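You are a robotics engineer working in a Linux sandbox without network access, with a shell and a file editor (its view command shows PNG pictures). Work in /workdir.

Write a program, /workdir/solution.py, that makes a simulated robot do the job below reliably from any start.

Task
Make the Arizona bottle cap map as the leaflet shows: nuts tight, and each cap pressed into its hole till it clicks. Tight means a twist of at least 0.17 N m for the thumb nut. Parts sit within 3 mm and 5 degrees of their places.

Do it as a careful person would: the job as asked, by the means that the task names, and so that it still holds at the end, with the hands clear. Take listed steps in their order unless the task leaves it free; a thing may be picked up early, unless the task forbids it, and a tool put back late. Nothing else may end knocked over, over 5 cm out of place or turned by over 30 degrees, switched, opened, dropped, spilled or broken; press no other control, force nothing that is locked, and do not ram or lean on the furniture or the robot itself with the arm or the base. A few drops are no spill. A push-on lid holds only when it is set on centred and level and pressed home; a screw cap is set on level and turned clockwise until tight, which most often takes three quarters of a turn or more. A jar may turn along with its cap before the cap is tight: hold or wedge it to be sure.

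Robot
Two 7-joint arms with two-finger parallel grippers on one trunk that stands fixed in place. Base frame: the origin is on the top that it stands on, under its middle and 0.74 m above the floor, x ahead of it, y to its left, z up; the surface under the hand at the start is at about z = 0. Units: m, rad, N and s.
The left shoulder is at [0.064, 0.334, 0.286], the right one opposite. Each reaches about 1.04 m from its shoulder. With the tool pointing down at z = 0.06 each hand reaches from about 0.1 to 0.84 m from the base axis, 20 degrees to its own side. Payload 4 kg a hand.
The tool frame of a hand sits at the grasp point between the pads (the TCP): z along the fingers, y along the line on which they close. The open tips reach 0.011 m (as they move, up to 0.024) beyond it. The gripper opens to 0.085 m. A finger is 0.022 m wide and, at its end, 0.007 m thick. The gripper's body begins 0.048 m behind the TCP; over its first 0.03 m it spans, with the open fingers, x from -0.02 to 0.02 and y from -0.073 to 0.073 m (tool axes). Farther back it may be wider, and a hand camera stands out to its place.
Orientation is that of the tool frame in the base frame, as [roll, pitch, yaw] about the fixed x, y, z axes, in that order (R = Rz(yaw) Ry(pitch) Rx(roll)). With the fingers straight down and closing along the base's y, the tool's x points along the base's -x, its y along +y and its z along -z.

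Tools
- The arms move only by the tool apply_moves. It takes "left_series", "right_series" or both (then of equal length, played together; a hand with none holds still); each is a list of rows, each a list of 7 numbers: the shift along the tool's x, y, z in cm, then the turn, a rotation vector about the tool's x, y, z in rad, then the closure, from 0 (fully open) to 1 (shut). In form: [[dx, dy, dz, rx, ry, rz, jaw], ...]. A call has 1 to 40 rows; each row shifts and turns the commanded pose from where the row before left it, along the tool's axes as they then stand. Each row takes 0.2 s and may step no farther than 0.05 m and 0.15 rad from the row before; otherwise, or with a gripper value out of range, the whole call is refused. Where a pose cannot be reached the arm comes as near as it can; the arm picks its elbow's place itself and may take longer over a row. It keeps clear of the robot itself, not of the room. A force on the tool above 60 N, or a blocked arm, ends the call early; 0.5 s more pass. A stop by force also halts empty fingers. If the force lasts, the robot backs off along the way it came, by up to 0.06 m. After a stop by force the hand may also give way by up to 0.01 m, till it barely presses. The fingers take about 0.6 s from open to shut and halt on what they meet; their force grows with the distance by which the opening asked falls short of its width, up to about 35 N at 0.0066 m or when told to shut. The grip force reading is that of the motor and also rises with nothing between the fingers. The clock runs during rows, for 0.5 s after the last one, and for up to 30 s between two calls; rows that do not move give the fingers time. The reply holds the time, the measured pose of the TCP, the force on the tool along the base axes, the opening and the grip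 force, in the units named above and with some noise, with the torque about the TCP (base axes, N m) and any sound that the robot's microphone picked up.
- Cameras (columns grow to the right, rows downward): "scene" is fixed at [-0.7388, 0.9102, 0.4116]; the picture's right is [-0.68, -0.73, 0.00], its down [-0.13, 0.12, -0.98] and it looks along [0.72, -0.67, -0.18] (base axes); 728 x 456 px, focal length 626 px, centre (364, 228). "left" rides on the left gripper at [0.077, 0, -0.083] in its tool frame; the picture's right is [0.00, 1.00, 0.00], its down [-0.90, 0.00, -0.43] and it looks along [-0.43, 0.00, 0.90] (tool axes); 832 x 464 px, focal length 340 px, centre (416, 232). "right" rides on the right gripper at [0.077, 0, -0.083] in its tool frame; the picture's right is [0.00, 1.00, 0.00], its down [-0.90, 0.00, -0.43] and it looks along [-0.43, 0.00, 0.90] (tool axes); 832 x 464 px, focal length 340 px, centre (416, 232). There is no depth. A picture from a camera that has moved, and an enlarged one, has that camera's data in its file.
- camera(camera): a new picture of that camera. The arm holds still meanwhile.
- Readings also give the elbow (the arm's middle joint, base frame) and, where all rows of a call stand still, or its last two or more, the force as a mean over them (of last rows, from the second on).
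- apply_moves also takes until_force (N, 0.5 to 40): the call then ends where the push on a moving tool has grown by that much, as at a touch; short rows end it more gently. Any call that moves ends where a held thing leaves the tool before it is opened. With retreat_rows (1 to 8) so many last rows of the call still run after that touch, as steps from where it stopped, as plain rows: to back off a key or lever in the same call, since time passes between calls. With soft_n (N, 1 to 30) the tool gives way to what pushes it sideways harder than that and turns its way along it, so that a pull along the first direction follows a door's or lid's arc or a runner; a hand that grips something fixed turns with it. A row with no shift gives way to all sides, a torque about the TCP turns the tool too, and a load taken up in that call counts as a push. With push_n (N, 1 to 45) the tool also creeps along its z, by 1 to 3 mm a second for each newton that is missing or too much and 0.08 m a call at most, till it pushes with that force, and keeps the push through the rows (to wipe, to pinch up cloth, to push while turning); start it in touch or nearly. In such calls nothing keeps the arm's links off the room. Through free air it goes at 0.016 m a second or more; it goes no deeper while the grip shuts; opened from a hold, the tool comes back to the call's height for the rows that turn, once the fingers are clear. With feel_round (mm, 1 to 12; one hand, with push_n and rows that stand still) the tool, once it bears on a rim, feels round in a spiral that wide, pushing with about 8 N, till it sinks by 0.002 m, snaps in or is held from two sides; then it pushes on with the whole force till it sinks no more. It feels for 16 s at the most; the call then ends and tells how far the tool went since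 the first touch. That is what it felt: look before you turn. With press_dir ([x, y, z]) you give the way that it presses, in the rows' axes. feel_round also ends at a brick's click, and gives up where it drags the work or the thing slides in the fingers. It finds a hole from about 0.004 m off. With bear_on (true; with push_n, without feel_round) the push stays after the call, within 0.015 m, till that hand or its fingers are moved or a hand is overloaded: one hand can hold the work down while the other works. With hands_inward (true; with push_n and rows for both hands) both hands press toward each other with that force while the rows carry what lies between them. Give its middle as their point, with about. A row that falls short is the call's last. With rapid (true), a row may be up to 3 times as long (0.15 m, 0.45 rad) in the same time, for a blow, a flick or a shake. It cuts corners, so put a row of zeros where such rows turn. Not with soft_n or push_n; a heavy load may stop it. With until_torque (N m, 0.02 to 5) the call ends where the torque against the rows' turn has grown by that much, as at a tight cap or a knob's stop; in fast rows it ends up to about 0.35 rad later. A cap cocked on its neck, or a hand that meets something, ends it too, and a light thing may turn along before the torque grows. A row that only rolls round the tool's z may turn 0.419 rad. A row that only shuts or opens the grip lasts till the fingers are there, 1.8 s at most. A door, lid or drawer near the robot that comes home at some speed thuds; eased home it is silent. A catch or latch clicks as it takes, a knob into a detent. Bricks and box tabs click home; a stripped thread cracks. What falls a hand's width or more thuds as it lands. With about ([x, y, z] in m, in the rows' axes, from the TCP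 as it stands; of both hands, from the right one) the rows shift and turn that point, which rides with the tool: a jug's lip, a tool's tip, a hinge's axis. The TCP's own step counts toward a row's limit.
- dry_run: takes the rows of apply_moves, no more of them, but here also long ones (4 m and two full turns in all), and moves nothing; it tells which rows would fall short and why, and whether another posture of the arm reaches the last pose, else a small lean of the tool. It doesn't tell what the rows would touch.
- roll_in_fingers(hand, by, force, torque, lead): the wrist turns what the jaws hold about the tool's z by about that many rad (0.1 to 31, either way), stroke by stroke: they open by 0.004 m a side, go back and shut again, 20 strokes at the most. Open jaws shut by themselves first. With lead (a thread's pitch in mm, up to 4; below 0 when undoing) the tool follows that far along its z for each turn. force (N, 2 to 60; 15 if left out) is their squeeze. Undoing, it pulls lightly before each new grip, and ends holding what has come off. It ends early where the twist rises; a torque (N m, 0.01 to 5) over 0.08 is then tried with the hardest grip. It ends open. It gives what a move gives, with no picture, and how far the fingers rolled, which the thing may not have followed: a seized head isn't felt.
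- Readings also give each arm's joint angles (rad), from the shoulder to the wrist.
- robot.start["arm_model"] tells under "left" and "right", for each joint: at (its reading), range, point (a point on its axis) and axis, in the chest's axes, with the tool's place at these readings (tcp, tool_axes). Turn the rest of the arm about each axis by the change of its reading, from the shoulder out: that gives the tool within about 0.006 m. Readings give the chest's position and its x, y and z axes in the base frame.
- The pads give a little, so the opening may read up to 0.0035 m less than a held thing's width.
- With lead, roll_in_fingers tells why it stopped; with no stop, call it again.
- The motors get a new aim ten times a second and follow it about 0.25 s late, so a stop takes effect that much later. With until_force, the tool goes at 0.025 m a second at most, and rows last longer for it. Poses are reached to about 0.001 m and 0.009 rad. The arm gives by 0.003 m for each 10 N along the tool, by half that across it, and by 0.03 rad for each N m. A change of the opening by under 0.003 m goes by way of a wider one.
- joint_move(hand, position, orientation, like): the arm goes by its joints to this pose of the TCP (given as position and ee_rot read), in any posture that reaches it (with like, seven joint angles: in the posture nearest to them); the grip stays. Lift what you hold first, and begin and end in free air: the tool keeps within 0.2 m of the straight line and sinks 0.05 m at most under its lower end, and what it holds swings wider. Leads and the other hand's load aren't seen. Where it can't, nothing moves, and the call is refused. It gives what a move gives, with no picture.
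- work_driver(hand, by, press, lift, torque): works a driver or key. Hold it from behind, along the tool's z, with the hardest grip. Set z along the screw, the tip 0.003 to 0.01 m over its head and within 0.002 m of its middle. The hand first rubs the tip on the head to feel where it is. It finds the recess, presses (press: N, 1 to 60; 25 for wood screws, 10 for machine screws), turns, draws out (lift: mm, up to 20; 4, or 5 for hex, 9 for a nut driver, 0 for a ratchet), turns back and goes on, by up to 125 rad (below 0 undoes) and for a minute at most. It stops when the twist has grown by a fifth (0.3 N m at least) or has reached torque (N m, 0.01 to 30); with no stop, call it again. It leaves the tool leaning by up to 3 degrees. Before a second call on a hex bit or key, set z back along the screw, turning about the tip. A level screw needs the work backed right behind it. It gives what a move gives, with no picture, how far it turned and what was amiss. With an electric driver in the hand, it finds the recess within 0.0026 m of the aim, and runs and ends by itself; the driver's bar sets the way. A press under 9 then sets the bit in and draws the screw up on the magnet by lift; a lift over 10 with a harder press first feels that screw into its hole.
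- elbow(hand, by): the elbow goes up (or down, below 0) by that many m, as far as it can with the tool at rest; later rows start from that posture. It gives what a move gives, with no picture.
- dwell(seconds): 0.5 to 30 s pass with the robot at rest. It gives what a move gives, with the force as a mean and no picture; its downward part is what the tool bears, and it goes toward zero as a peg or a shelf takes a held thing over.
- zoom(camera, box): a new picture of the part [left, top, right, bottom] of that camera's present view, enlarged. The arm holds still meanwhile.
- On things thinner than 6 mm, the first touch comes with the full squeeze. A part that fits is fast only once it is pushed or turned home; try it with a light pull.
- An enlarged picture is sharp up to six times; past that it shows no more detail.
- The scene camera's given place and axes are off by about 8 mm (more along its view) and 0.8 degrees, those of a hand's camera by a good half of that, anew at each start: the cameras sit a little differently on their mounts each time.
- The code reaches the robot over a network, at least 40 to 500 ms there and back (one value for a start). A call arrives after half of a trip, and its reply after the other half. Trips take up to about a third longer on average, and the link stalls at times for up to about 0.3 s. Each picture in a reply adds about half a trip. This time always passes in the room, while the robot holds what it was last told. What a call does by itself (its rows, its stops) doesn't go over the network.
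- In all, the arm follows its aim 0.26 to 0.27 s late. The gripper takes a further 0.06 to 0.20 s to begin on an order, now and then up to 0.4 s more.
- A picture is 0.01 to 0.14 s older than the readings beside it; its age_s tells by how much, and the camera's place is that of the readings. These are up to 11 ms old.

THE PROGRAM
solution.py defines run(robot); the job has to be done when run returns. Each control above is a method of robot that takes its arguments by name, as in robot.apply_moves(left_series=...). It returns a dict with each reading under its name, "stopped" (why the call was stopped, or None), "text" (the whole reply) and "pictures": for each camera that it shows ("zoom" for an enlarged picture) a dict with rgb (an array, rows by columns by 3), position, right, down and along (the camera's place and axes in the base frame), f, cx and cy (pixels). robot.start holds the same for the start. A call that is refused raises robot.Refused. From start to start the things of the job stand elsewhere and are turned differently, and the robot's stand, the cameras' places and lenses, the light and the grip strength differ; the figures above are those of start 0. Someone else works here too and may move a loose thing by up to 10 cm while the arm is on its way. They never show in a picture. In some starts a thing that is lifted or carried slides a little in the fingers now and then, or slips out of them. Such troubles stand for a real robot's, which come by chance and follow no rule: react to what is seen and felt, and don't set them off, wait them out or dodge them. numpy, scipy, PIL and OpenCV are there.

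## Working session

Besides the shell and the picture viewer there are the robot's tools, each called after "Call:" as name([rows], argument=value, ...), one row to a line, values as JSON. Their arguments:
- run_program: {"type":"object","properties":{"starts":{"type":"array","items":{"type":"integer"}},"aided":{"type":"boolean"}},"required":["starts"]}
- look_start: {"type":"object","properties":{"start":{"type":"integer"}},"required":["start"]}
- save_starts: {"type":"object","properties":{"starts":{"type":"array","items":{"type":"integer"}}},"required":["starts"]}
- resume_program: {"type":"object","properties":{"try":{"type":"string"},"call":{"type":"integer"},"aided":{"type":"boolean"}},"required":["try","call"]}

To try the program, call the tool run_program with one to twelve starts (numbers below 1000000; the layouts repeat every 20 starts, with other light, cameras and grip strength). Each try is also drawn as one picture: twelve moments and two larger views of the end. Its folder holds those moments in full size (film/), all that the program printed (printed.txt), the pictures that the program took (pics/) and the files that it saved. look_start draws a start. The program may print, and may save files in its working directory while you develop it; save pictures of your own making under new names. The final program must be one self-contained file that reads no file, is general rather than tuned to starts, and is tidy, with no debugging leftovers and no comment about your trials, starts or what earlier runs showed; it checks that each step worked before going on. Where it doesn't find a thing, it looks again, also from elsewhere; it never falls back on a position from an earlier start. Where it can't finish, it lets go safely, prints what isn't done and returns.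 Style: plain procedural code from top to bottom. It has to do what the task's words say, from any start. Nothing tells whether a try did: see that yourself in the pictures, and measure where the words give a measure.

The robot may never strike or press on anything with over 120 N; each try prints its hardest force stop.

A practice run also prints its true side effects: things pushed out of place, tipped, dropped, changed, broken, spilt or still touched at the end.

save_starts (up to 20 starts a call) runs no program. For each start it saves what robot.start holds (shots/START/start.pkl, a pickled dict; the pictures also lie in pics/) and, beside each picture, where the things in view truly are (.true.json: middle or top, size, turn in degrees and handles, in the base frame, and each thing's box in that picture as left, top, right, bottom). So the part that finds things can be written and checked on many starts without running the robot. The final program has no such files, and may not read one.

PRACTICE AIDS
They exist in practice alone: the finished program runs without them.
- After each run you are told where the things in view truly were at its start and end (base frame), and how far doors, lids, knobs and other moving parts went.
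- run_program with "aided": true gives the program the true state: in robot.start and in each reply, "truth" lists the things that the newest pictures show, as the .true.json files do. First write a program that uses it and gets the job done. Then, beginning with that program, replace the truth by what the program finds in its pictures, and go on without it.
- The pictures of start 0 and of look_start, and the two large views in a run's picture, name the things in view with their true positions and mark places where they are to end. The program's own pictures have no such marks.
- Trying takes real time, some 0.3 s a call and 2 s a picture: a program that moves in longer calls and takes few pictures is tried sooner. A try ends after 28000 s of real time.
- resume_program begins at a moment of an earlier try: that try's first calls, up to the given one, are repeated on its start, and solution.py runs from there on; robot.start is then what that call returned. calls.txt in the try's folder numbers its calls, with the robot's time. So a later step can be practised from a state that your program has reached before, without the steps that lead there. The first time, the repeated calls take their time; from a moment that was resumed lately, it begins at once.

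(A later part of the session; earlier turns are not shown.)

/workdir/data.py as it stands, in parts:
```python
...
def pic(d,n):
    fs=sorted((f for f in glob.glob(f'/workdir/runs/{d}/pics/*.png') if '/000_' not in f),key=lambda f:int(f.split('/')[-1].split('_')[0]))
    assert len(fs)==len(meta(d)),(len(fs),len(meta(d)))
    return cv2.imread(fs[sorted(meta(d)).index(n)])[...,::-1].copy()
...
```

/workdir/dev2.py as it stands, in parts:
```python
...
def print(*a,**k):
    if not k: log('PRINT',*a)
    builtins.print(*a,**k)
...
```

Call:
run_program(starts=[5000,5001,5002,5003,5004,5005,5006,5007,5008,5010,5011,5012])

```text
start 5000: the program ran to its end; ended at 1812 s after 974 calls; force stops 0; side effects: none; picture: runs/048_start5000/film.png
truly, at the start (base frame, m): map plaque middle [0.27, 0.045, 0.024], turned -88.0 degrees; plywood state cutout middle [0.258, 0.322, 0.041], turned -85.0 degrees; spacer middle [0.559, -0.294, 0.006], turned -152.0 degrees; spacer middle [0.065, -0.139, 0.006], turned -78.0 degrees; thumb nut middle [0.296, -0.475, 0.008], turned -18.0 degrees; thumb nut middle [0.435, -0.383, 0.008], turned 80.0 degrees; thumb nut middle [0.456, -0.202, 0.008], turned 150.0 degrees; yellow bottle cap middle [0.379, -0.193, 0.021], turned 0.0 degrees; yellow bottle cap middle [0.315, -0.379, 0.021], turned 0.0 degrees; red bottle cap middle [0.379, -0.131, 0.021], turned 0.0 degrees; yellow bottle cap middle [0.379, -0.255, 0.021], turned 0.0 degrees; red bottle cap middle [0.251, -0.255, 0.021], turned 0.0 degrees; red bottle cap middle [0.315, -0.255, 0.021], turned 0.0 degrees; white bottle cap middle [0.251, -0.131, 0.021], turned 0.0 degrees; red bottle cap middle [0.315, -0.317, 0.021], turned 0.0 degrees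; blue bottle cap middle [0.315, -0.193, 0.021], turned 0.0 degrees
truly, at the end (base frame, m): map plaque middle [0.269, 0.044, 0.024], turned -88.0 degrees; plywood state cutout middle [0.274, 0.046, 0.035], turned -88.0 degrees; thumb nut middle [0.373, 0.106, 0.045], turned 34.0 degrees; thumb nut middle [0.179, 0.02, 0.045], turned -140.0 degrees; yellow bottle cap middle [0.372, 0.009, 0.039], turned 43.0 degrees; yellow bottle cap middle [0.37, 0.062, 0.039], turned -1.0 degrees; red bottle cap middle [0.285, -0.021, 0.039], turned 16.0 degrees; yellow bottle cap middle [0.33, 0.034, 0.039], turned 74.0 degrees; red bottle cap middle [0.332, -0.019, 0.039], turned 43.0 degrees; red bottle cap middle [0.281, 0.086, 0.039], turned 76.0 degrees; white bottle cap middle [0.283, 0.032, 0.039], turned -1.0 degrees; red bottle cap middle [0.328, 0.088, 0.039], turned -63.0 degrees; blue bottle cap middle [0.238, 0.031, 0.039], turned 27.0 degrees; blue bottle cap middle [0.197, 0.067, 0.039], turned 71.0 degrees; blue bottle cap middle [0.236, 0.084, 0.039], turned 19.0 degrees; blue bottle cap middle [0.19, -0.027, 0.039], turned 16.0 degrees
The map is finished.

start 5001: the program ran to its end; ended at 1717 s after 946 calls; force stops 0; side effects: none; picture: runs/048_start5001/film.png
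truly, at the start (base frame, m): map plaque middle [0.316, 0.11, 0.024], turned -82.0 degrees; plywood state cutout middle [0.307, 0.383, 0.041], turned -95.0 degrees; spacer middle [0.221, -0.129, 0.016], turned -47.0 degrees; spacer middle [0.284, -0.459, 0.006], turned -19.0 degrees; spacer middle [0.543, -0.214, 0.006], turned -102.0 degrees; thumb nut middle [0.155, -0.268, 0.008], turned -40.0 degrees; thumb nut middle [0.177, -0.326, 0.008], turned 89.0 degrees; thumb nut middle [0.507, -0.354, 0.008], turned 16.0 degrees; yellow bottle cap middle [0.429, -0.143, 0.021], turned 0.0 degrees; yellow bottle cap middle [0.365, -0.329, 0.021], turned 0.0 degrees; red bottle cap middle [0.429, -0.081, 0.021], turned 0.0 degrees; yellow bottle cap middle [0.429, -0.205, 0.021], turned 0.0 degrees; red bottle cap middle [0.301, -0.205, 0.021], turned 0.0 degrees; red bottle cap middle [0.365, -0.205, 0.021], turned 0.0 degrees; white bottle cap middle [0.301, -0.081, 0.021], turned 0.0 degrees; red bottle cap middle [0.365, -0.267, 0.021], turned 0.0 degrees
truly, at the end (base frame, m): map plaque middle [0.315, 0.111, 0.024], turned -83.0 degrees; plywood state cutout middle [0.32, 0.113, 0.035], turned -83.0 degrees; thumb nut middle [0.413, 0.181, 0.045], turned 54.0 degrees; thumb nut middle [0.227, 0.078, 0.045], turned 90.0 degrees; thumb nut middle [0.431, 0.043, 0.045], turned 89.0 degrees; yellow bottle cap middle [0.421, 0.085, 0.039], turned 0.0 degrees; yellow bottle cap middle [0.415, 0.138, 0.039], turned 105.0 degrees; red bottle cap middle [0.337, 0.047, 0.039], turned -16.0 degrees; yellow bottle cap middle [0.377, 0.106, 0.039], turned 16.0 degrees; red bottle cap middle [0.384, 0.053, 0.039], turned 12.0 degrees; red bottle cap middle [0.324,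 0.154, 0.039], turned 71.0 degrees; white bottle cap middle [0.331, 0.1, 0.039], turned -2.0 degrees; red bottle cap middle [0.371, 0.159, 0.039], turned 0.0 degrees; blue bottle cap middle [0.286, 0.095, 0.039], turned -13.0 degrees; blue bottle cap middle [0.28, 0.148, 0.039], turned 23.0 degrees; blue bottle cap middle [0.242, 0.127, 0.039], turned 15.0 degrees
cutout 1: the cutout slipped out of the left hand
cutout 1: the cutout does not go onto the studs
The map is finished.

start 5002: the program ran to its end; ended at 1842 s after 1135 calls; force stops 0; side effects: none; picture: runs/048_start5002/film.png
truly, at the start (base frame, m): map plaque middle [0.373, 0.049, 0.024], turned -92.0 degrees; plywood state cutout middle [0.37, 0.318, 0.041], turned -85.0 degrees; spacer middle [0.386, -0.437, 0.006], turned -142.0 degrees; spacer middle [0.202, -0.307, 0.006], turned -65.0 degrees; spacer middle [0.308, -0.383, 0.016], turned -46.0 degrees; thumb nut middle [0.332, -0.337, 0.018], turned -154.0 degrees; thumb nut middle [0.263, -0.373, 0.018], turned -91.0 degrees; thumb nut middle [0.545, -0.203, 0.008], turned -49.0 degrees; yellow bottle cap middle [0.479, -0.193, 0.021], turned 0.0 degrees; yellow bottle cap middle [0.415, -0.379, 0.021], turned 0.0 degrees; red bottle cap middle [0.479, -0.131, 0.021], turned 0.0 degrees; yellow bottle cap middle [0.479, -0.255, 0.021], turned 0.0 degrees; red bottle cap middle [0.351, -0.255, 0.021], turned 0.0 degrees; red bottle cap middle [0.415, -0.255, 0.021], turned 0.0 degrees; white bottle cap middle [0.351, -0.131, 0.021], turned 0.0 degrees; red bottle cap middle [0.415, -0.317, 0.021], turned 0.0 degrees
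truly, at the end (base frame, m): map plaque middle [0.374, 0.05, 0.024], turned -92.0 degrees; plywood state cutout middle [0.378, 0.05, 0.035], turned -92.0 degrees; thumb nut middle [0.282, 0.032, 0.045], turned -20.0 degrees; thumb nut middle [0.482, 0.102, 0.045], turned 0.0 degrees; thumb nut middle [0.476, -0.037, 0.045], turned -14.0 degrees; yellow bottle cap middle [0.473, 0.006, 0.039], turned 15.0 degrees; yellow bottle cap middle [0.476, 0.059, 0.039], turned 90.0 degrees; red bottle cap middle [0.384, -0.018, 0.039], turned 15.0 degrees; yellow bottle cap middle [0.433, 0.034, 0.04], turned 57.0 degrees; red bottle cap middle [0.431, -0.02, 0.039], turned 40.0 degrees; red bottle cap middle [0.436, 0.087, 0.039], turned 30.0 degrees; white bottle cap middle [0.387, 0.036, 0.039], turned 48.0 degrees; red bottle cap middle [0.389, 0.089, 0.039], turned 15.0 degrees; blue bottle cap middle [0.303, 0.077, 0.039], turned 78.0 degrees; blue bottle cap middle [0.339, -0.016, 0.039], turned -4.0 degrees; blue bottle cap middle [0.342, 0.038, 0.039], turned 18.0 degrees
white 7: the cap does not lie at its hole
The map is finished.

start 5003: the program ran to its end; ended at 1528 s after 938 calls; force stops 0; side effects: none; picture: runs/048_start5003/film.png
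truly, at the start (base frame, m): map plaque middle [0.331, 0.12, 0.024], turned -97.0 degrees; plywood state cutout middle [0.329, 0.427, 0.041], turned -78.0 degrees; spacer middle [0.516, -0.412, 0.006], turned 23.0 degrees; spacer middle [0.306, -0.188, 0.016], turned -29.0 degrees; spacer middle [0.446, -0.387, 0.006], turned 173.0 degrees; thumb nut middle [0.24, -0.065, 0.008], turned 113.0 degrees; thumb nut middle [0.262, -0.318, 0.018], turned 50.0 degrees; thumb nut middle [0.568, -0.213, 0.008], turned 64.0 degrees; yellow bottle cap middle [0.479, -0.143, 0.021], turned 0.0 degrees; yellow bottle cap middle [0.415, -0.329, 0.021], turned 0.0 degrees; red bottle cap middle [0.479, -0.081, 0.021], turned 0.0 degrees; yellow bottle cap middle [0.479, -0.205, 0.021], turned 0.0 degrees; red bottle cap middle [0.351, -0.205, 0.021], turned 0.0 degrees; red bottle cap middle [0.415, -0.205, 0.021], turned 0.0 degrees; white bottle cap middle [0.351, -0.081, 0.021], turned 0.0 degrees; red bottle cap middle [0.415, -0.267, 0.021], turned 0.0 degrees
truly, at the end (base frame, m): map plaque middle [0.329, 0.119, 0.024], turned -97.0 degrees; plywood state cutout middle [0.333, 0.12, 0.035], turned -97.0 degrees; thumb nut middle [0.424, 0.025, 0.045], turned 146.0 degrees; thumb nut middle [0.441, 0.163, 0.045], turned -170.0 degrees; thumb nut middle [0.236, 0.11, 0.045], turned -86.0 degrees; yellow bottle cap middle [0.425, 0.068, 0.039], turned -31.0 degrees; yellow bottle cap middle [0.431, 0.12, 0.039], turned 3.0 degrees; red bottle cap middle [0.381, 0.046, 0.039], turned 144.0 degrees; yellow bottle cap middle [0.387, 0.099, 0.039], turned 74.0 degrees; red bottle cap middle [0.334, 0.052, 0.039], turned 15.0 degrees; red bottle cap middle [0.394, 0.152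, 0.04], turned 78.0 degrees; white bottle cap middle [0.341, 0.105, 0.039], turned 2.0 degrees; red bottle cap middle [0.347, 0.158, 0.04], turned 3.0 degrees; blue bottle cap middle [0.239, 0.062, 0.039], turned 64.0 degrees; blue bottle cap middle [0.261, 0.153, 0.039], turned 3.0 degrees; blue bottle cap middle [0.296, 0.111, 0.039], turned 63.0 degrees
The map is finished.

start 5004: the program ran to its end; ended at 2969 s after 1548 calls; force stops 0; side effects: none; picture: runs/048_start5004/film.png
truly, at the start (base frame, m): map plaque middle [0.214, 0.098, 0.024], turned -90.0 degrees; plywood state cutout middle [0.276, 0.39, 0.041], turned -63.0 degrees; spacer middle [0.457, -0.394, 0.006], turned 46.0 degrees; spacer middle [0.496, -0.286, 0.006], turned -146.0 degrees; spacer middle [0.257, -0.346, 0.016], turned -1.0 degrees; thumb nut middle [0.309, -0.311, 0.018], turned 92.0 degrees; thumb nut middle [0.497, -0.141, 0.008], turned 157.0 degrees; thumb nut middle [0.498, -0.339, 0.008], turned 56.0 degrees; yellow bottle cap middle [0.429, -0.143, 0.021], turned 0.0 degrees; yellow bottle cap middle [0.365, -0.329, 0.021], turned 0.0 degrees; red bottle cap middle [0.429, -0.081, 0.021], turned 0.0 degrees; yellow bottle cap middle [0.429, -0.205, 0.021], turned 0.0 degrees; red bottle cap middle [0.301, -0.205, 0.021], turned 0.0 degrees; red bottle cap middle [0.365, -0.205, 0.021], turned 0.0 degrees; white bottle cap middle [0.301, -0.081, 0.021], turned 0.0 degrees; red bottle cap middle [0.365, -0.267, 0.021], turned 0.0 degrees
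truly, at the end (base frame, m): map plaque middle [0.213, 0.096, 0.024], turned -90.0 degrees; plywood state cutout middle [0.218, 0.097, 0.035], turned -90.0 degrees; thumb nut middle [0.319, 0.015, 0.045], turned -137.0 degrees; thumb nut middle [0.319, 0.154, 0.045], turned 52.0 degrees; thumb nut middle [0.122, 0.075, 0.045], turned -165.0 degrees; yellow bottle cap middle [0.429, -0.143, 0.021], turned 0.0 degrees; yellow bottle cap middle [0.365, -0.329, 0.021], turned 0.0 degrees; red bottle cap middle [0.227, 0.03, 0.039], turned 32.0 degrees; yellow bottle cap middle [0.429, -0.205, 0.021], turned 0.0 degrees; red bottle cap middle [0.43, -0.084, 0.023], turned -32.0 degrees; red bottle cap middle [0.275, 0.03, 0.037], turned 35.0 degrees; white bottle cap middle [0.301, -0.081, 0.021], turned 0.0 degrees; red bottle cap middle [0.364, -0.205, 0.021], turned 40.0 degrees; blue bottle cap middle [0.365, -0.143, 0.021], turned 0.0 degrees; blue bottle cap middle [0.429, -0.329, 0.021], turned 0.0 degrees; blue bottle cap middle [0.429, -0.267, 0.021], turned 0.0 degrees
spacer 1: the spacer does not go onto its stud
cutout 1: the fingers do not go into the cutout's holes
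cutout 1: the cutout does not go onto the studs
red 5: the cap does not lie at its hole
red 5: something lies in the cap's way
red 5: something lies in the cap's way
red 5: the cap does not go home in its hole
red 5: the red slipped out of the right hand
red 5: the cap does not go home in its hole
Stopped: the red part cannot be got into place
Not done: yellow 1, yellow 2, red 3, yellow 4, red 5, red 6, white 7, blue 9, blue 10, blue 11, blue 12, blue 13

start 5005: the program ran to its end; ended at 1568 s after 910 calls; force stops 0; side effects: none; picture: runs/048_start5005/film.png
truly, at the start (base frame, m): map plaque middle [0.325, 0.113, 0.024], turned -91.0 degrees; plywood state cutout middle [0.329, 0.378, 0.041], turned -85.0 degrees; spacer middle [0.262, -0.401, 0.006], turned -81.0 degrees; spacer middle [0.313, -0.27, 0.016], turned 101.0 degrees; spacer middle [0.586, -0.182, 0.006], turned -130.0 degrees; thumb nut middle [0.253, -0.132, 0.018], turned 137.0 degrees; thumb nut middle [0.153, -0.101, 0.008], turned -142.0 degrees; thumb nut middle [0.522, -0.298, 0.008], turned 142.0 degrees; yellow bottle cap middle [0.429, -0.143, 0.021], turned 0.0 degrees; yellow bottle cap middle [0.365, -0.329, 0.021], turned 0.0 degrees; red bottle cap middle [0.429, -0.081, 0.021], turned 0.0 degrees; yellow bottle cap middle [0.429, -0.205, 0.021], turned 0.0 degrees; red bottle cap middle [0.301, -0.205, 0.021], turned 0.0 degrees; red bottle cap middle [0.365, -0.205, 0.021], turned 0.0 degrees; white bottle cap middle [0.301, -0.081, 0.021], turned 0.0 degrees; red bottle cap middle [0.365, -0.267, 0.021], turned 0.0 degrees
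truly, at the end (base frame, m): map plaque middle [0.325, 0.114, 0.024], turned -91.0 degrees; plywood state cutout middle [0.33, 0.114, 0.035], turned -91.0 degrees; thumb nut middle [0.43, 0.031, 0.045], turned -172.0 degrees; thumb nut middle [0.432, 0.17, 0.045], turned -76.0 degrees; thumb nut middle [0.234, 0.094, 0.045], turned 75.0 degrees; yellow bottle cap middle [0.426, 0.073, 0.039], turned 44.0 degrees; yellow bottle cap middle [0.427, 0.126, 0.039], turned 105.0 degrees; red bottle cap middle [0.338, 0.047, 0.039], turned 31.0 degrees; yellow bottle cap middle [0.386, 0.1, 0.039], turned 74.0 degrees; red bottle cap middle [0.386, 0.153, 0.039], turned 75.0 degrees; red bottle cap middle [0.385, 0.046, 0.039], turned -3.0 degrees; white bottle cap middle [0.339, 0.101, 0.039], turned -9.0 degrees; red bottle cap middle [0.339, 0.154, 0.039], turned 37.0 degrees; blue bottle cap middle [0.294, 0.101, 0.039], turned 1.0 degrees; blue bottle cap middle [0.294, 0.155, 0.039], turned 7.0 degrees; blue bottle cap middle [0.254, 0.139, 0.039], turned 29.0 degrees
The map is finished.

start 5006: the program ran to its end; ended at 1679 s after 844 calls; force stops 0; side effects: none; picture: runs/048_start5006/film.png
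truly, at the start (base frame, m): map plaque middle [0.321, 0.018, 0.024], turned -96.0 degrees; plywood state cutout middle [0.377, 0.29, 0.041], turned -98.0 degrees; spacer middle [0.638, -0.287, 0.006], turned 152.0 degrees; spacer middle [0.233, -0.326, 0.006], turned -31.0 degrees; thumb nut middle [0.207, -0.213, 0.008], turned -164.0 degrees; thumb nut middle [0.402, -0.494, 0.008], turned -75.0 degrees; thumb nut middle [0.573, -0.441, 0.008], turned -119.0 degrees; yellow bottle cap middle [0.479, -0.243, 0.021], turned 0.0 degrees; yellow bottle cap middle [0.415, -0.429, 0.021], turned 0.0 degrees; red bottle cap middle [0.479, -0.181, 0.021], turned 0.0 degrees; yellow bottle cap middle [0.479, -0.305, 0.021], turned 0.0 degrees; red bottle cap middle [0.351, -0.305, 0.021], turned 0.0 degrees; red bottle cap middle [0.415, -0.305, 0.021], turned 0.0 degrees; white bottle cap middle [0.351, -0.181, 0.021], turned 0.0 degrees; red bottle cap middle [0.415, -0.367, 0.021], turned 0.0 degrees; blue bottle cap middle [0.415, -0.243, 0.021], turned 0.0 degrees
truly, at the end (base frame, m): map plaque middle [0.32, 0.018, 0.024], turned -96.0 degrees; plywood state cutout middle [0.325, 0.019, 0.035], turned -96.0 degrees; thumb nut middle [0.417, -0.075, 0.045], turned -62.0 degrees; thumb nut middle [0.432, 0.063, 0.045], turned 30.0 degrees; thumb nut middle [0.228, 0.007, 0.045], turned 154.0 degrees; yellow bottle cap middle [0.417, -0.031, 0.039], turned 44.0 degrees; yellow bottle cap middle [0.423, 0.022, 0.039], turned 62.0 degrees; red bottle cap middle [0.373, -0.053, 0.039], turned 44.0 degrees; yellow bottle cap middle [0.379, 0.0, 0.039], turned 15.0 degrees; red bottle cap middle [0.338, 0.058, 0.039], turned -2.0 degrees; red bottle cap middle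 [0.327, -0.048, 0.039], turned -4.0 degrees; white bottle cap middle [0.332, 0.005, 0.039], turned 16.0 degrees; red bottle cap middle [0.385, 0.053, 0.039], turned 107.0 degrees; blue bottle cap middle [0.252, 0.051, 0.039], turned 75.0 degrees; blue bottle cap middle [0.288, 0.01, 0.039], turned 135.0 degrees; blue bottle cap middle [0.282, -0.044, 0.039], turned 30.0 degrees
The map is finished.

start 5007: the program ran to its end; ended at 1329 s after 806 calls; force stops 0; side effects: none; picture: runs/048_start5007/film.png
truly, at the start (base frame, m): map plaque middle [0.313, 0.054, 0.024], turned -86.0 degrees; plywood state cutout middle [0.331, 0.321, 0.041], turned -86.0 degrees; spacer middle [0.566, -0.387, 0.006], turned -32.0 degrees; spacer middle [0.301, -0.503, 0.006], turned 165.0 degrees; spacer middle [0.182, -0.402, 0.006], turned -140.0 degrees; thumb nut middle [0.137, -0.134, 0.008], turned 93.0 degrees; thumb nut middle [0.178, -0.192, 0.008], turned 4.0 degrees; thumb nut middle [0.504, -0.229, 0.008], turned 107.0 degrees; yellow bottle cap middle [0.429, -0.193, 0.021], turned 0.0 degrees; yellow bottle cap middle [0.365, -0.379, 0.021], turned 0.0 degrees; red bottle cap middle [0.429, -0.131, 0.021], turned 0.0 degrees; yellow bottle cap middle [0.429, -0.255, 0.021], turned 0.0 degrees; red bottle cap middle [0.301, -0.255, 0.021], turned 0.0 degrees; red bottle cap middle [0.365, -0.255, 0.021], turned 0.0 degrees; white bottle cap middle [0.301, -0.131, 0.021], turned 0.0 degrees; red bottle cap middle [0.365, -0.317, 0.021], turned 0.0 degrees
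truly, at the end (base frame, m): map plaque middle [0.313, 0.054, 0.024], turned -86.0 degrees; plywood state cutout middle [0.317, 0.056, 0.035], turned -86.0 degrees; thumb nut middle [0.414, 0.119, 0.045], turned 108.0 degrees; thumb nut middle [0.223, 0.027, 0.045], turned 173.0 degrees; thumb nut middle [0.424, -0.02, 0.045], turned -49.0 degrees; yellow bottle cap middle [0.417, 0.023, 0.039], turned 45.0 degrees; yellow bottle cap middle [0.413, 0.075, 0.039], turned 105.0 degrees; red bottle cap middle [0.378, -0.007, 0.039], turned 11.0 degrees; yellow bottle cap middle [0.374, 0.046, 0.039], turned -8.0 degrees; red bottle cap middle [0.331, -0.011, 0.039], turned -28.0 degrees; red bottle cap middle [0.323, 0.096, 0.039], turned 94.0 degrees; white bottle cap middle [0.327, 0.043, 0.039], turned 30.0 degrees; red bottle cap middle [0.37, 0.099, 0.039], turned 75.0 degrees; blue bottle cap middle [0.24, 0.074, 0.039], turned 14.0 degrees; blue bottle cap middle [0.282, 0.04, 0.039], turned 14.0 degrees; blue bottle cap middle [0.286, -0.014, 0.039], turned 0.0 degrees
The map is finished.

start 5008: the program ran to its end; ended at 1603 s after 976 calls; force stops 0; side effects: none; picture: runs/048_start5008/film.png
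truly, at the start (base frame, m): map plaque middle [0.333, 0.1, 0.024], turned -90.0 degrees; plywood state cutout middle [0.297, 0.384, 0.041], turned -117.0 degrees; spacer middle [0.499, -0.196, 0.006], turned -96.0 degrees; spacer middle [0.261, -0.183, 0.016], turned 114.0 degrees; spacer middle [0.169, -0.127, 0.006], turned -82.0 degrees; thumb nut middle [0.141, -0.232, 0.008], turned -150.0 degrees; thumb nut middle [0.141, -0.053, 0.008], turned 43.0 degrees; yellow bottle cap middle [0.429, -0.143, 0.021], turned 0.0 degrees; yellow bottle cap middle [0.365, -0.329, 0.021], turned 0.0 degrees; red bottle cap middle [0.429, -0.081, 0.021], turned 0.0 degrees; yellow bottle cap middle [0.429, -0.205, 0.021], turned 0.0 degrees; red bottle cap middle [0.301, -0.205, 0.021], turned 0.0 degrees; red bottle cap middle [0.365, -0.205, 0.021], turned 0.0 degrees; white bottle cap middle [0.301, -0.081, 0.021], turned 0.0 degrees; red bottle cap middle [0.365, -0.267, 0.021], turned 0.0 degrees; blue bottle cap middle [0.365, -0.143, 0.021], turned 0.0 degrees
truly, at the end (base frame, m): map plaque middle [0.333, 0.102, 0.024], turned -91.0 degrees; plywood state cutout middle [0.339, 0.102, 0.035], turned -91.0 degrees; thumb nut middle [0.242, 0.082, 0.045], turned -5.0 degrees; thumb nut middle [0.438, 0.018, 0.045], turned 152.0 degrees; thumb nut middle [0.44, 0.157, 0.045], turned 169.0 degrees; yellow bottle cap middle [0.436, 0.061, 0.039], turned 46.0 degrees; yellow bottle cap middle [0.437, 0.114, 0.039], turned 100.0 degrees; red bottle cap middle [0.347, 0.035, 0.039], turned -13.0 degrees; yellow bottle cap middle [0.395, 0.088, 0.039], turned 77.0 degrees; red bottle cap middle [0.394, 0.034, 0.039], turned 34.0 degrees; red bottle cap middle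 [0.396, 0.141, 0.039], turned 120.0 degrees; white bottle cap middle [0.348, 0.089, 0.039], turned 40.0 degrees; red bottle cap middle [0.349, 0.142, 0.039], turned 107.0 degrees; blue bottle cap middle [0.303, 0.089, 0.039], turned -30.0 degrees; blue bottle cap middle [0.304, 0.143, 0.039], turned 120.0 degrees; blue bottle cap middle [0.264, 0.127, 0.039], turned 59.0 degrees
red 5: something lies in the cap's way
The map is finished.

start 5010: the program ran to its end; ended at 1433 s after 804 calls; force stops 0; side effects: none; picture: runs/048_start5010/film.png
truly, at the start (base frame, m): map plaque middle [0.322, 0.131, 0.024], turned -85.0 degrees; plywood state cutout middle [0.284, 0.416, 0.041], turned -90.0 degrees; spacer middle [0.596, -0.245, 0.006], turned 137.0 degrees; spacer middle [0.579, -0.153, 0.006], turned -141.0 degrees; thumb nut middle [0.484, -0.145, 0.008], turned 167.0 degrees; thumb nut middle [0.475, -0.399, 0.008], turned 149.0 degrees; yellow bottle cap middle [0.429, -0.143, 0.021], turned 0.0 degrees; yellow bottle cap middle [0.365, -0.329, 0.021], turned 0.0 degrees; red bottle cap middle [0.429, -0.081, 0.021], turned 0.0 degrees; yellow bottle cap middle [0.429, -0.205, 0.021], turned 0.0 degrees; red bottle cap middle [0.301, -0.205, 0.021], turned 0.0 degrees; red bottle cap middle [0.365, -0.205, 0.021], turned 0.0 degrees; white bottle cap middle [0.301, -0.081, 0.021], turned 0.0 degrees; red bottle cap middle [0.365, -0.267, 0.021], turned 0.0 degrees; blue bottle cap middle [0.365, -0.143, 0.021], turned 0.0 degrees; blue bottle cap middle [0.429, -0.329, 0.021], turned 0.0 degrees
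truly, at the end (base frame, m): map plaque middle [0.321, 0.13, 0.024], turned -86.0 degrees; plywood state cutout middle [0.326, 0.132, 0.035], turned -86.0 degrees; thumb nut middle [0.433, 0.056, 0.045], turned 63.0 degrees; thumb nut middle [0.423, 0.194, 0.045], turned -138.0 degrees; thumb nut middle [0.232, 0.103, 0.045], turned -24.0 degrees; yellow bottle cap middle [0.425, 0.099, 0.039], turned -20.0 degrees; yellow bottle cap middle [0.421, 0.152, 0.039], turned -8.0 degrees; red bottle cap middle [0.339, 0.066, 0.039], turned 0.0 degrees; yellow bottle cap middle [0.382, 0.123, 0.039], turned 22.0 degrees; red bottle cap middle [0.379, 0.176, 0.039], turned 3.0 degrees; red bottle cap middle [0.386, 0.069, 0.039], turned -5.0 degrees; white bottle cap middle [0.335, 0.119, 0.039], turned -17.0 degrees; red bottle cap middle [0.332, 0.173, 0.039], turned 66.0 degrees; blue bottle cap middle [0.294, 0.063, 0.039], turned 18.0 degrees; blue bottle cap middle [0.287, 0.17, 0.039], turned 4.0 degrees; blue bottle cap middle [0.248, 0.151, 0.039], turned 47.0 degrees
The map is finished.

start 5011: the program ran to its end; ended at 1421 s after 868 calls; force stops 0; side effects: none; picture: runs/048_start5011/film.png
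truly, at the start (base frame, m): map plaque middle [0.255, 0.121, 0.024], turned 93.0 degrees; plywood state cutout middle [0.378, 0.381, 0.041], turned -89.0 degrees; spacer middle [0.537, -0.147, 0.006], turned 29.0 degrees; spacer middle [0.449, -0.424, 0.006], turned 146.0 degrees; spacer middle [0.238, -0.204, 0.006], turned 157.0 degrees; thumb nut middle [0.555, -0.314, 0.008], turned -127.0 degrees; thumb nut middle [0.23, -0.116, 0.008], turned -37.0 degrees; thumb nut middle [0.539, -0.362, 0.008], turned 71.0 degrees; yellow bottle cap middle [0.479, -0.143, 0.021], turned 0.0 degrees; yellow bottle cap middle [0.415, -0.329, 0.021], turned 0.0 degrees; red bottle cap middle [0.479, -0.081, 0.021], turned 0.0 degrees; yellow bottle cap middle [0.479, -0.205, 0.021], turned 0.0 degrees; red bottle cap middle [0.351, -0.205, 0.021], turned 0.0 degrees; red bottle cap middle [0.415, -0.205, 0.021], turned 0.0 degrees; white bottle cap middle [0.351, -0.081, 0.021], turned 0.0 degrees; red bottle cap middle [0.415, -0.267, 0.021], turned 0.0 degrees
truly, at the end (base frame, m): map plaque middle [0.256, 0.12, 0.024], turned 93.0 degrees; plywood state cutout middle [0.252, 0.118, 0.035], turned 93.0 degrees; thumb nut middle [0.346, 0.146, 0.045], turned 26.0 degrees; thumb nut middle [0.146, 0.197, 0.045], turned -148.0 degrees; thumb nut middle [0.153, 0.058, 0.045], turned -122.0 degrees; yellow bottle cap middle [0.155, 0.1, 0.039], turned 104.0 degrees; yellow bottle cap middle [0.153, 0.152, 0.04], turned 77.0 degrees; red bottle cap middle [0.198, 0.075, 0.039], turned -10.0 degrees; yellow bottle cap middle [0.195, 0.128, 0.039], turned 102.0 degrees; red bottle cap middle [0.239, 0.184, 0.039], turned 85.0 degrees; red bottle cap middle [0.245,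 0.077, 0.039], turned 94.0 degrees; white bottle cap middle [0.242, 0.131, 0.039], turned 14.0 degrees; red bottle cap middle [0.192, 0.182, 0.039], turned 59.0 degrees; blue bottle cap middle [0.329, 0.098, 0.039], turned 122.0 degrees; blue bottle cap middle [0.284, 0.186, 0.039], turned 119.0 degrees; blue bottle cap middle [0.287, 0.133, 0.039], turned 103.0 degrees
spacer 2: the spacer slipped out of the right hand
The map is finished.

start 5012: the program ran to its end; ended at 1870 s after 1037 calls; force stops 0; side effects: none; picture: runs/048_start5012/film.png
truly, at the start (base frame, m): map plaque middle [0.315, 0.001, 0.024], turned -96.0 degrees; plywood state cutout middle [0.287, 0.309, 0.041], turned -101.0 degrees; spacer middle [0.408, -0.535, 0.006], turned -34.0 degrees; spacer middle [0.274, -0.501, 0.006], turned 157.0 degrees; spacer middle [0.159, -0.33, 0.006], turned -145.0 degrees; thumb nut middle [0.515, -0.308, 0.008], turned -172.0 degrees; thumb nut middle [0.138, -0.252, 0.008], turned 126.0 degrees; thumb nut middle [0.192, -0.326, 0.012], turned -88.0 degrees; yellow bottle cap middle [0.429, -0.243, 0.021], turned 0.0 degrees; yellow bottle cap middle [0.365, -0.429, 0.021], turned 0.0 degrees; red bottle cap middle [0.429, -0.181, 0.021], turned 0.0 degrees; yellow bottle cap middle [0.429, -0.305, 0.021], turned 0.0 degrees; red bottle cap middle [0.301, -0.305, 0.021], turned 0.0 degrees; red bottle cap middle [0.365, -0.305, 0.021], turned 0.0 degrees; white bottle cap middle [0.301, -0.181, 0.021], turned 0.0 degrees; red bottle cap middle [0.365, -0.367, 0.021], turned 0.0 degrees
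truly, at the end (base frame, m): map plaque middle [0.315, 0.001, 0.024], turned -96.0 degrees; plywood state cutout middle [0.32, 0.002, 0.035], turned -96.0 degrees; thumb nut middle [0.412, -0.092, 0.045], turned 39.0 degrees; thumb nut middle [0.222, -0.011, 0.045], turned 136.0 degrees; thumb nut middle [0.426, 0.047, 0.045], turned -167.0 degrees; yellow bottle cap middle [0.412, -0.048, 0.039], turned -33.0 degrees; yellow bottle cap middle [0.418, 0.005, 0.039], turned -4.0 degrees; red bottle cap middle [0.369, -0.071, 0.039], turned -7.0 degrees; yellow bottle cap middle [0.374, -0.017, 0.039], turned 2.0 degrees; red bottle cap middle [0.322, -0.066, 0.039], turned -28.0 degrees; red bottle cap middle [0.38, 0.036, 0.039], turned 13.0 degrees; white bottle cap middle [0.328, -0.013, 0.039], turned 28.0 degrees; red bottle cap middle [0.333, 0.041, 0.039], turned 14.0 degrees; blue bottle cap middle [0.288, 0.045, 0.039], turned -42.0 degrees; blue bottle cap middle [0.277, -0.061, 0.039], turned 25.0 degrees; blue bottle cap middle [0.227, -0.058, 0.039], turned 73.0 degrees
The map is finished.
```

```bash
cd /workdir; ls runs/048_start5004 runs/048_start5004/film; head -5 runs/048_start5004/calls.txt | cut -c1-300; wc -l runs/048_start5004/calls.txt; ls runs/048_start5004/pics | wc -l; ls runs/048_start5004/pics | tail -4; for d in runs/048_*; do echo $d $(grep -c -i snap $d/calls.txt); done; cat endv.py | head -20
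```

```text
runs/048_start5004:
calls.txt
film
film.png
pics
printed.txt
solution.py

runs/048_start5004/film:
00_0s.png
01_80s.png
02_171s.png
03_269s.png
04_420s.png
05_648s.png
06_995s.png
07_1238s.png
08_1537s.png
09_1888s.png
10_2456s.png
11_2969s.png
1 1.8 s apply_moves
2 3.5 s apply_moves
3 7.3 s joint_move
4 9.7 s joint_move
5 10.9 s joint_move
1548 runs/048_start5004/calls.txt
942
989_zoom.json
989_zoom.png
999_zoom.json
999_zoom.png
runs/048_start5000 0
runs/048_start5001 0
runs/048_start5002 0
runs/048_start5003 0
runs/048_start5004 0
runs/048_start5005 0
runs/048_start5006 0
runs/048_start5007 0
runs/048_start5008 0
runs/048_start5010 0
runs/048_start5011 0
runs/048_start5012 0
# last whole picture of the map in each run + last film frame
from t33 import *; import t33; g=t33.g=load_src()
ims=[]
for D in sorted(glob.glob('runs/'+sys.argv[1])):
    d=D.split('/')[-1]
    im=cv2.imread(D+'/film.png')[...,::-1]
    if len(sys.argv)>2: print(im.shape)
    H,Wd=im.shape[:2]
    ims.append((d,im))
save('a.png',ims[0][1])
```

View /workdir/runs/048_start5004/film.png

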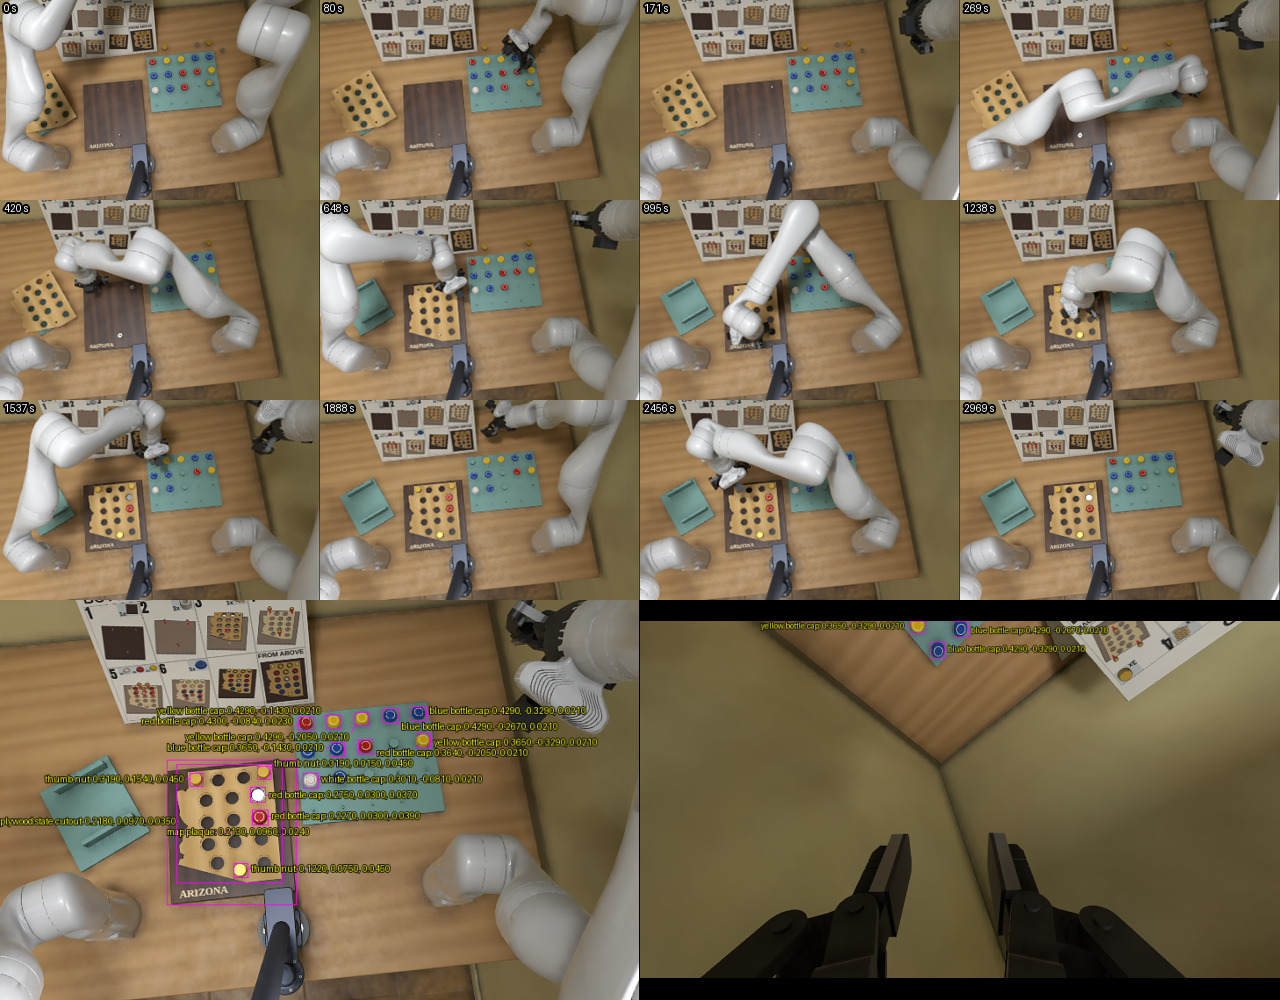

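```bash
cd /workdir && cat > /tmp/m1.py <<'E'
import sys,glob,cv2,numpy as np,json
d=sys.argv[1];a,b=map(float,sys.argv[2:4]);step=int(sys.argv[4]) if len(sys.argv)>4 else 1
C=[l.split() for l in open(f'runs/{d}/calls.txt')]
P=[c for c in C if c[3] in('zoom','camera')]
fs=sorted((f for f in glob.glob(f'runs/{d}/pics/*.png') if '/000_' not in f),key=lambda f:int(f.split('/')[-1].split('_')[0]))
assert len(P)==len(fs),(len(P),len(fs))
ims=[]
for c,f in zip(P,fs):
    if a<=float(c[1])<=b:
        im=cv2.imread(f);h,w=im.shape[:2]
        if 'zoom' in f: im=im[:,(w-h)//2:(w+h)//2] if len(sys.argv)<6 else im
        im=cv2.resize(im,(220,220) if 'zoom' in f and len(sys.argv)<6 else (220,123),interpolation=cv2.INTER_AREA)
        im=np.pad(im,((0,222-im.shape[0]),(0,2),(0,0)))
        cv2.putText(im,f'{c[0]} {float(c[1]):.0f}s {f.split("/")[-1][:-4]}',(2,12),0,.42,(0,255,0),1);ims.append(im)
ims=ims[::step]
while len(ims)%7: ims.append(ims[0]*0)
cv2.imwrite('v/a.png',np.vstack([np.hstack(ims[i:i+7]) for i in range(0,len(ims),7)]));print(len(ims))
E
python3 /tmp/m1.py 048_start5004 1170 1500; awk '$2>1170 && $2<1420 {printf "%s:%s:%s ",$1,$2,substr($4,1,1)}' runs/048_start5004/calls.txt
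```

```text
70
625:1175.6:a 626:1177.4:a 627:1178.8:a 628:1180.1:a 629:1181.4:a 630:1181.5:c 631:1182.8:a 632:1183.9:a 633:1184.7:a 634:1185.5:a 635:1186.4:a 636:1187.2:a 637:1188.0:a 638:1188.8:a 639:1191.8:a 640:1193.1:a 641:1194.9:a 642:1197.0:j 643:1199.9:j 644:1200.0:z 645:1202.7:a 646:1203.5:a 647:1205.7:a 648:1206.6:a 649:1207.6:a 650:1208.6:a 651:1209.9:a 652:1211.4:a 653:1213.1:j 654:1213.2:z 655:1215.7:a 656:1216.5:a 657:1217.3:a 658:1218.1:a 659:1220.4:a 660:1221.2:a 661:1222.0:a 662:1223.3:a 663:1224.9:a 664:1226.1:a 665:1227.8:j 666:1229.2:j 667:1229.3:c 668:1230.2:a 669:1230.3:z 670:1232.3:a 671:1233.1:a 672:1234.0:a 673:1234.8:a 674:1235.7:a 675:1236.5:a 676:1237.8:a 677:1238.9:a 678:1239.0:z 679:1242.4:a 680:1243.2:a 681:1244.0:a 682:1244.9:a 683:1245.7:a 684:1246.5:a 685:1247.4:a 686:1248.2:a 687:1249.0:a 688:1250.6:a 689:1255.0:a 690:1256.8:a 691:1258.6:a 692:1261.2:j 693:1261.4:z 694:1264.4:a 695:1265.2:a 696:1266.1:a 697:1266.9:a 698:1267.7:a 699:1268.6:a 700:1270.8:a 701:1271.6:a 702:1272.4:a 703:1273.3:a 704:1274.4:a 705:1276.0:a 706:1277.4:a 707:1279.7:j 708:1281.0:j 709:1281.1:c 710:1282.0:a 711:1282.8:a 712:1283.7:a 713:1284.5:a 714:1285.3:a 715:1285.5:z 716:1287.6:a 717:1288.4:a 718:1289.7:a 719:1291.5:a 720:1291.6:z 721:1295.2:a 722:1297.0:j 723:1297.1:c 724:1298.6:j 725:1298.7:z 726:1301.1:z 727:1305.1:j 728:1305.2:c 729:1305.7:z 730:1307.4:z 731:1308.9:z 732:1312.1:j 733:1312.2:z 734:1313.7:z 735:1315.1:z 736:1319.6:j 737:1319.7:z 738:1325.0:j 739:1325.2:z 740:1328.6:j 741:1328.7:z 742:1331.2:z 743:1334.3:z 744:1337.1:z 745:1340.0:z 746:1342.9:z 747:1346.0:z 748:1350.1:j 749:1350.2:z 750:1353.0:z 751:1357.6:j 752:1357.7:z 753:1360.3:z 754:1364.6:j 755:1364.7:z 756:1370.7:j 757:1381.7:j 758:1383.3:a 759:1383.4:c 760:1394.5:j 761:1394.6:c 762:1401.2:j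 763:1401.3:c 764:1405.0:j 765:1408.4:j 766:1409.6:a 767:1409.7:c 768:1418.9:j 769:1419.1:c 
```

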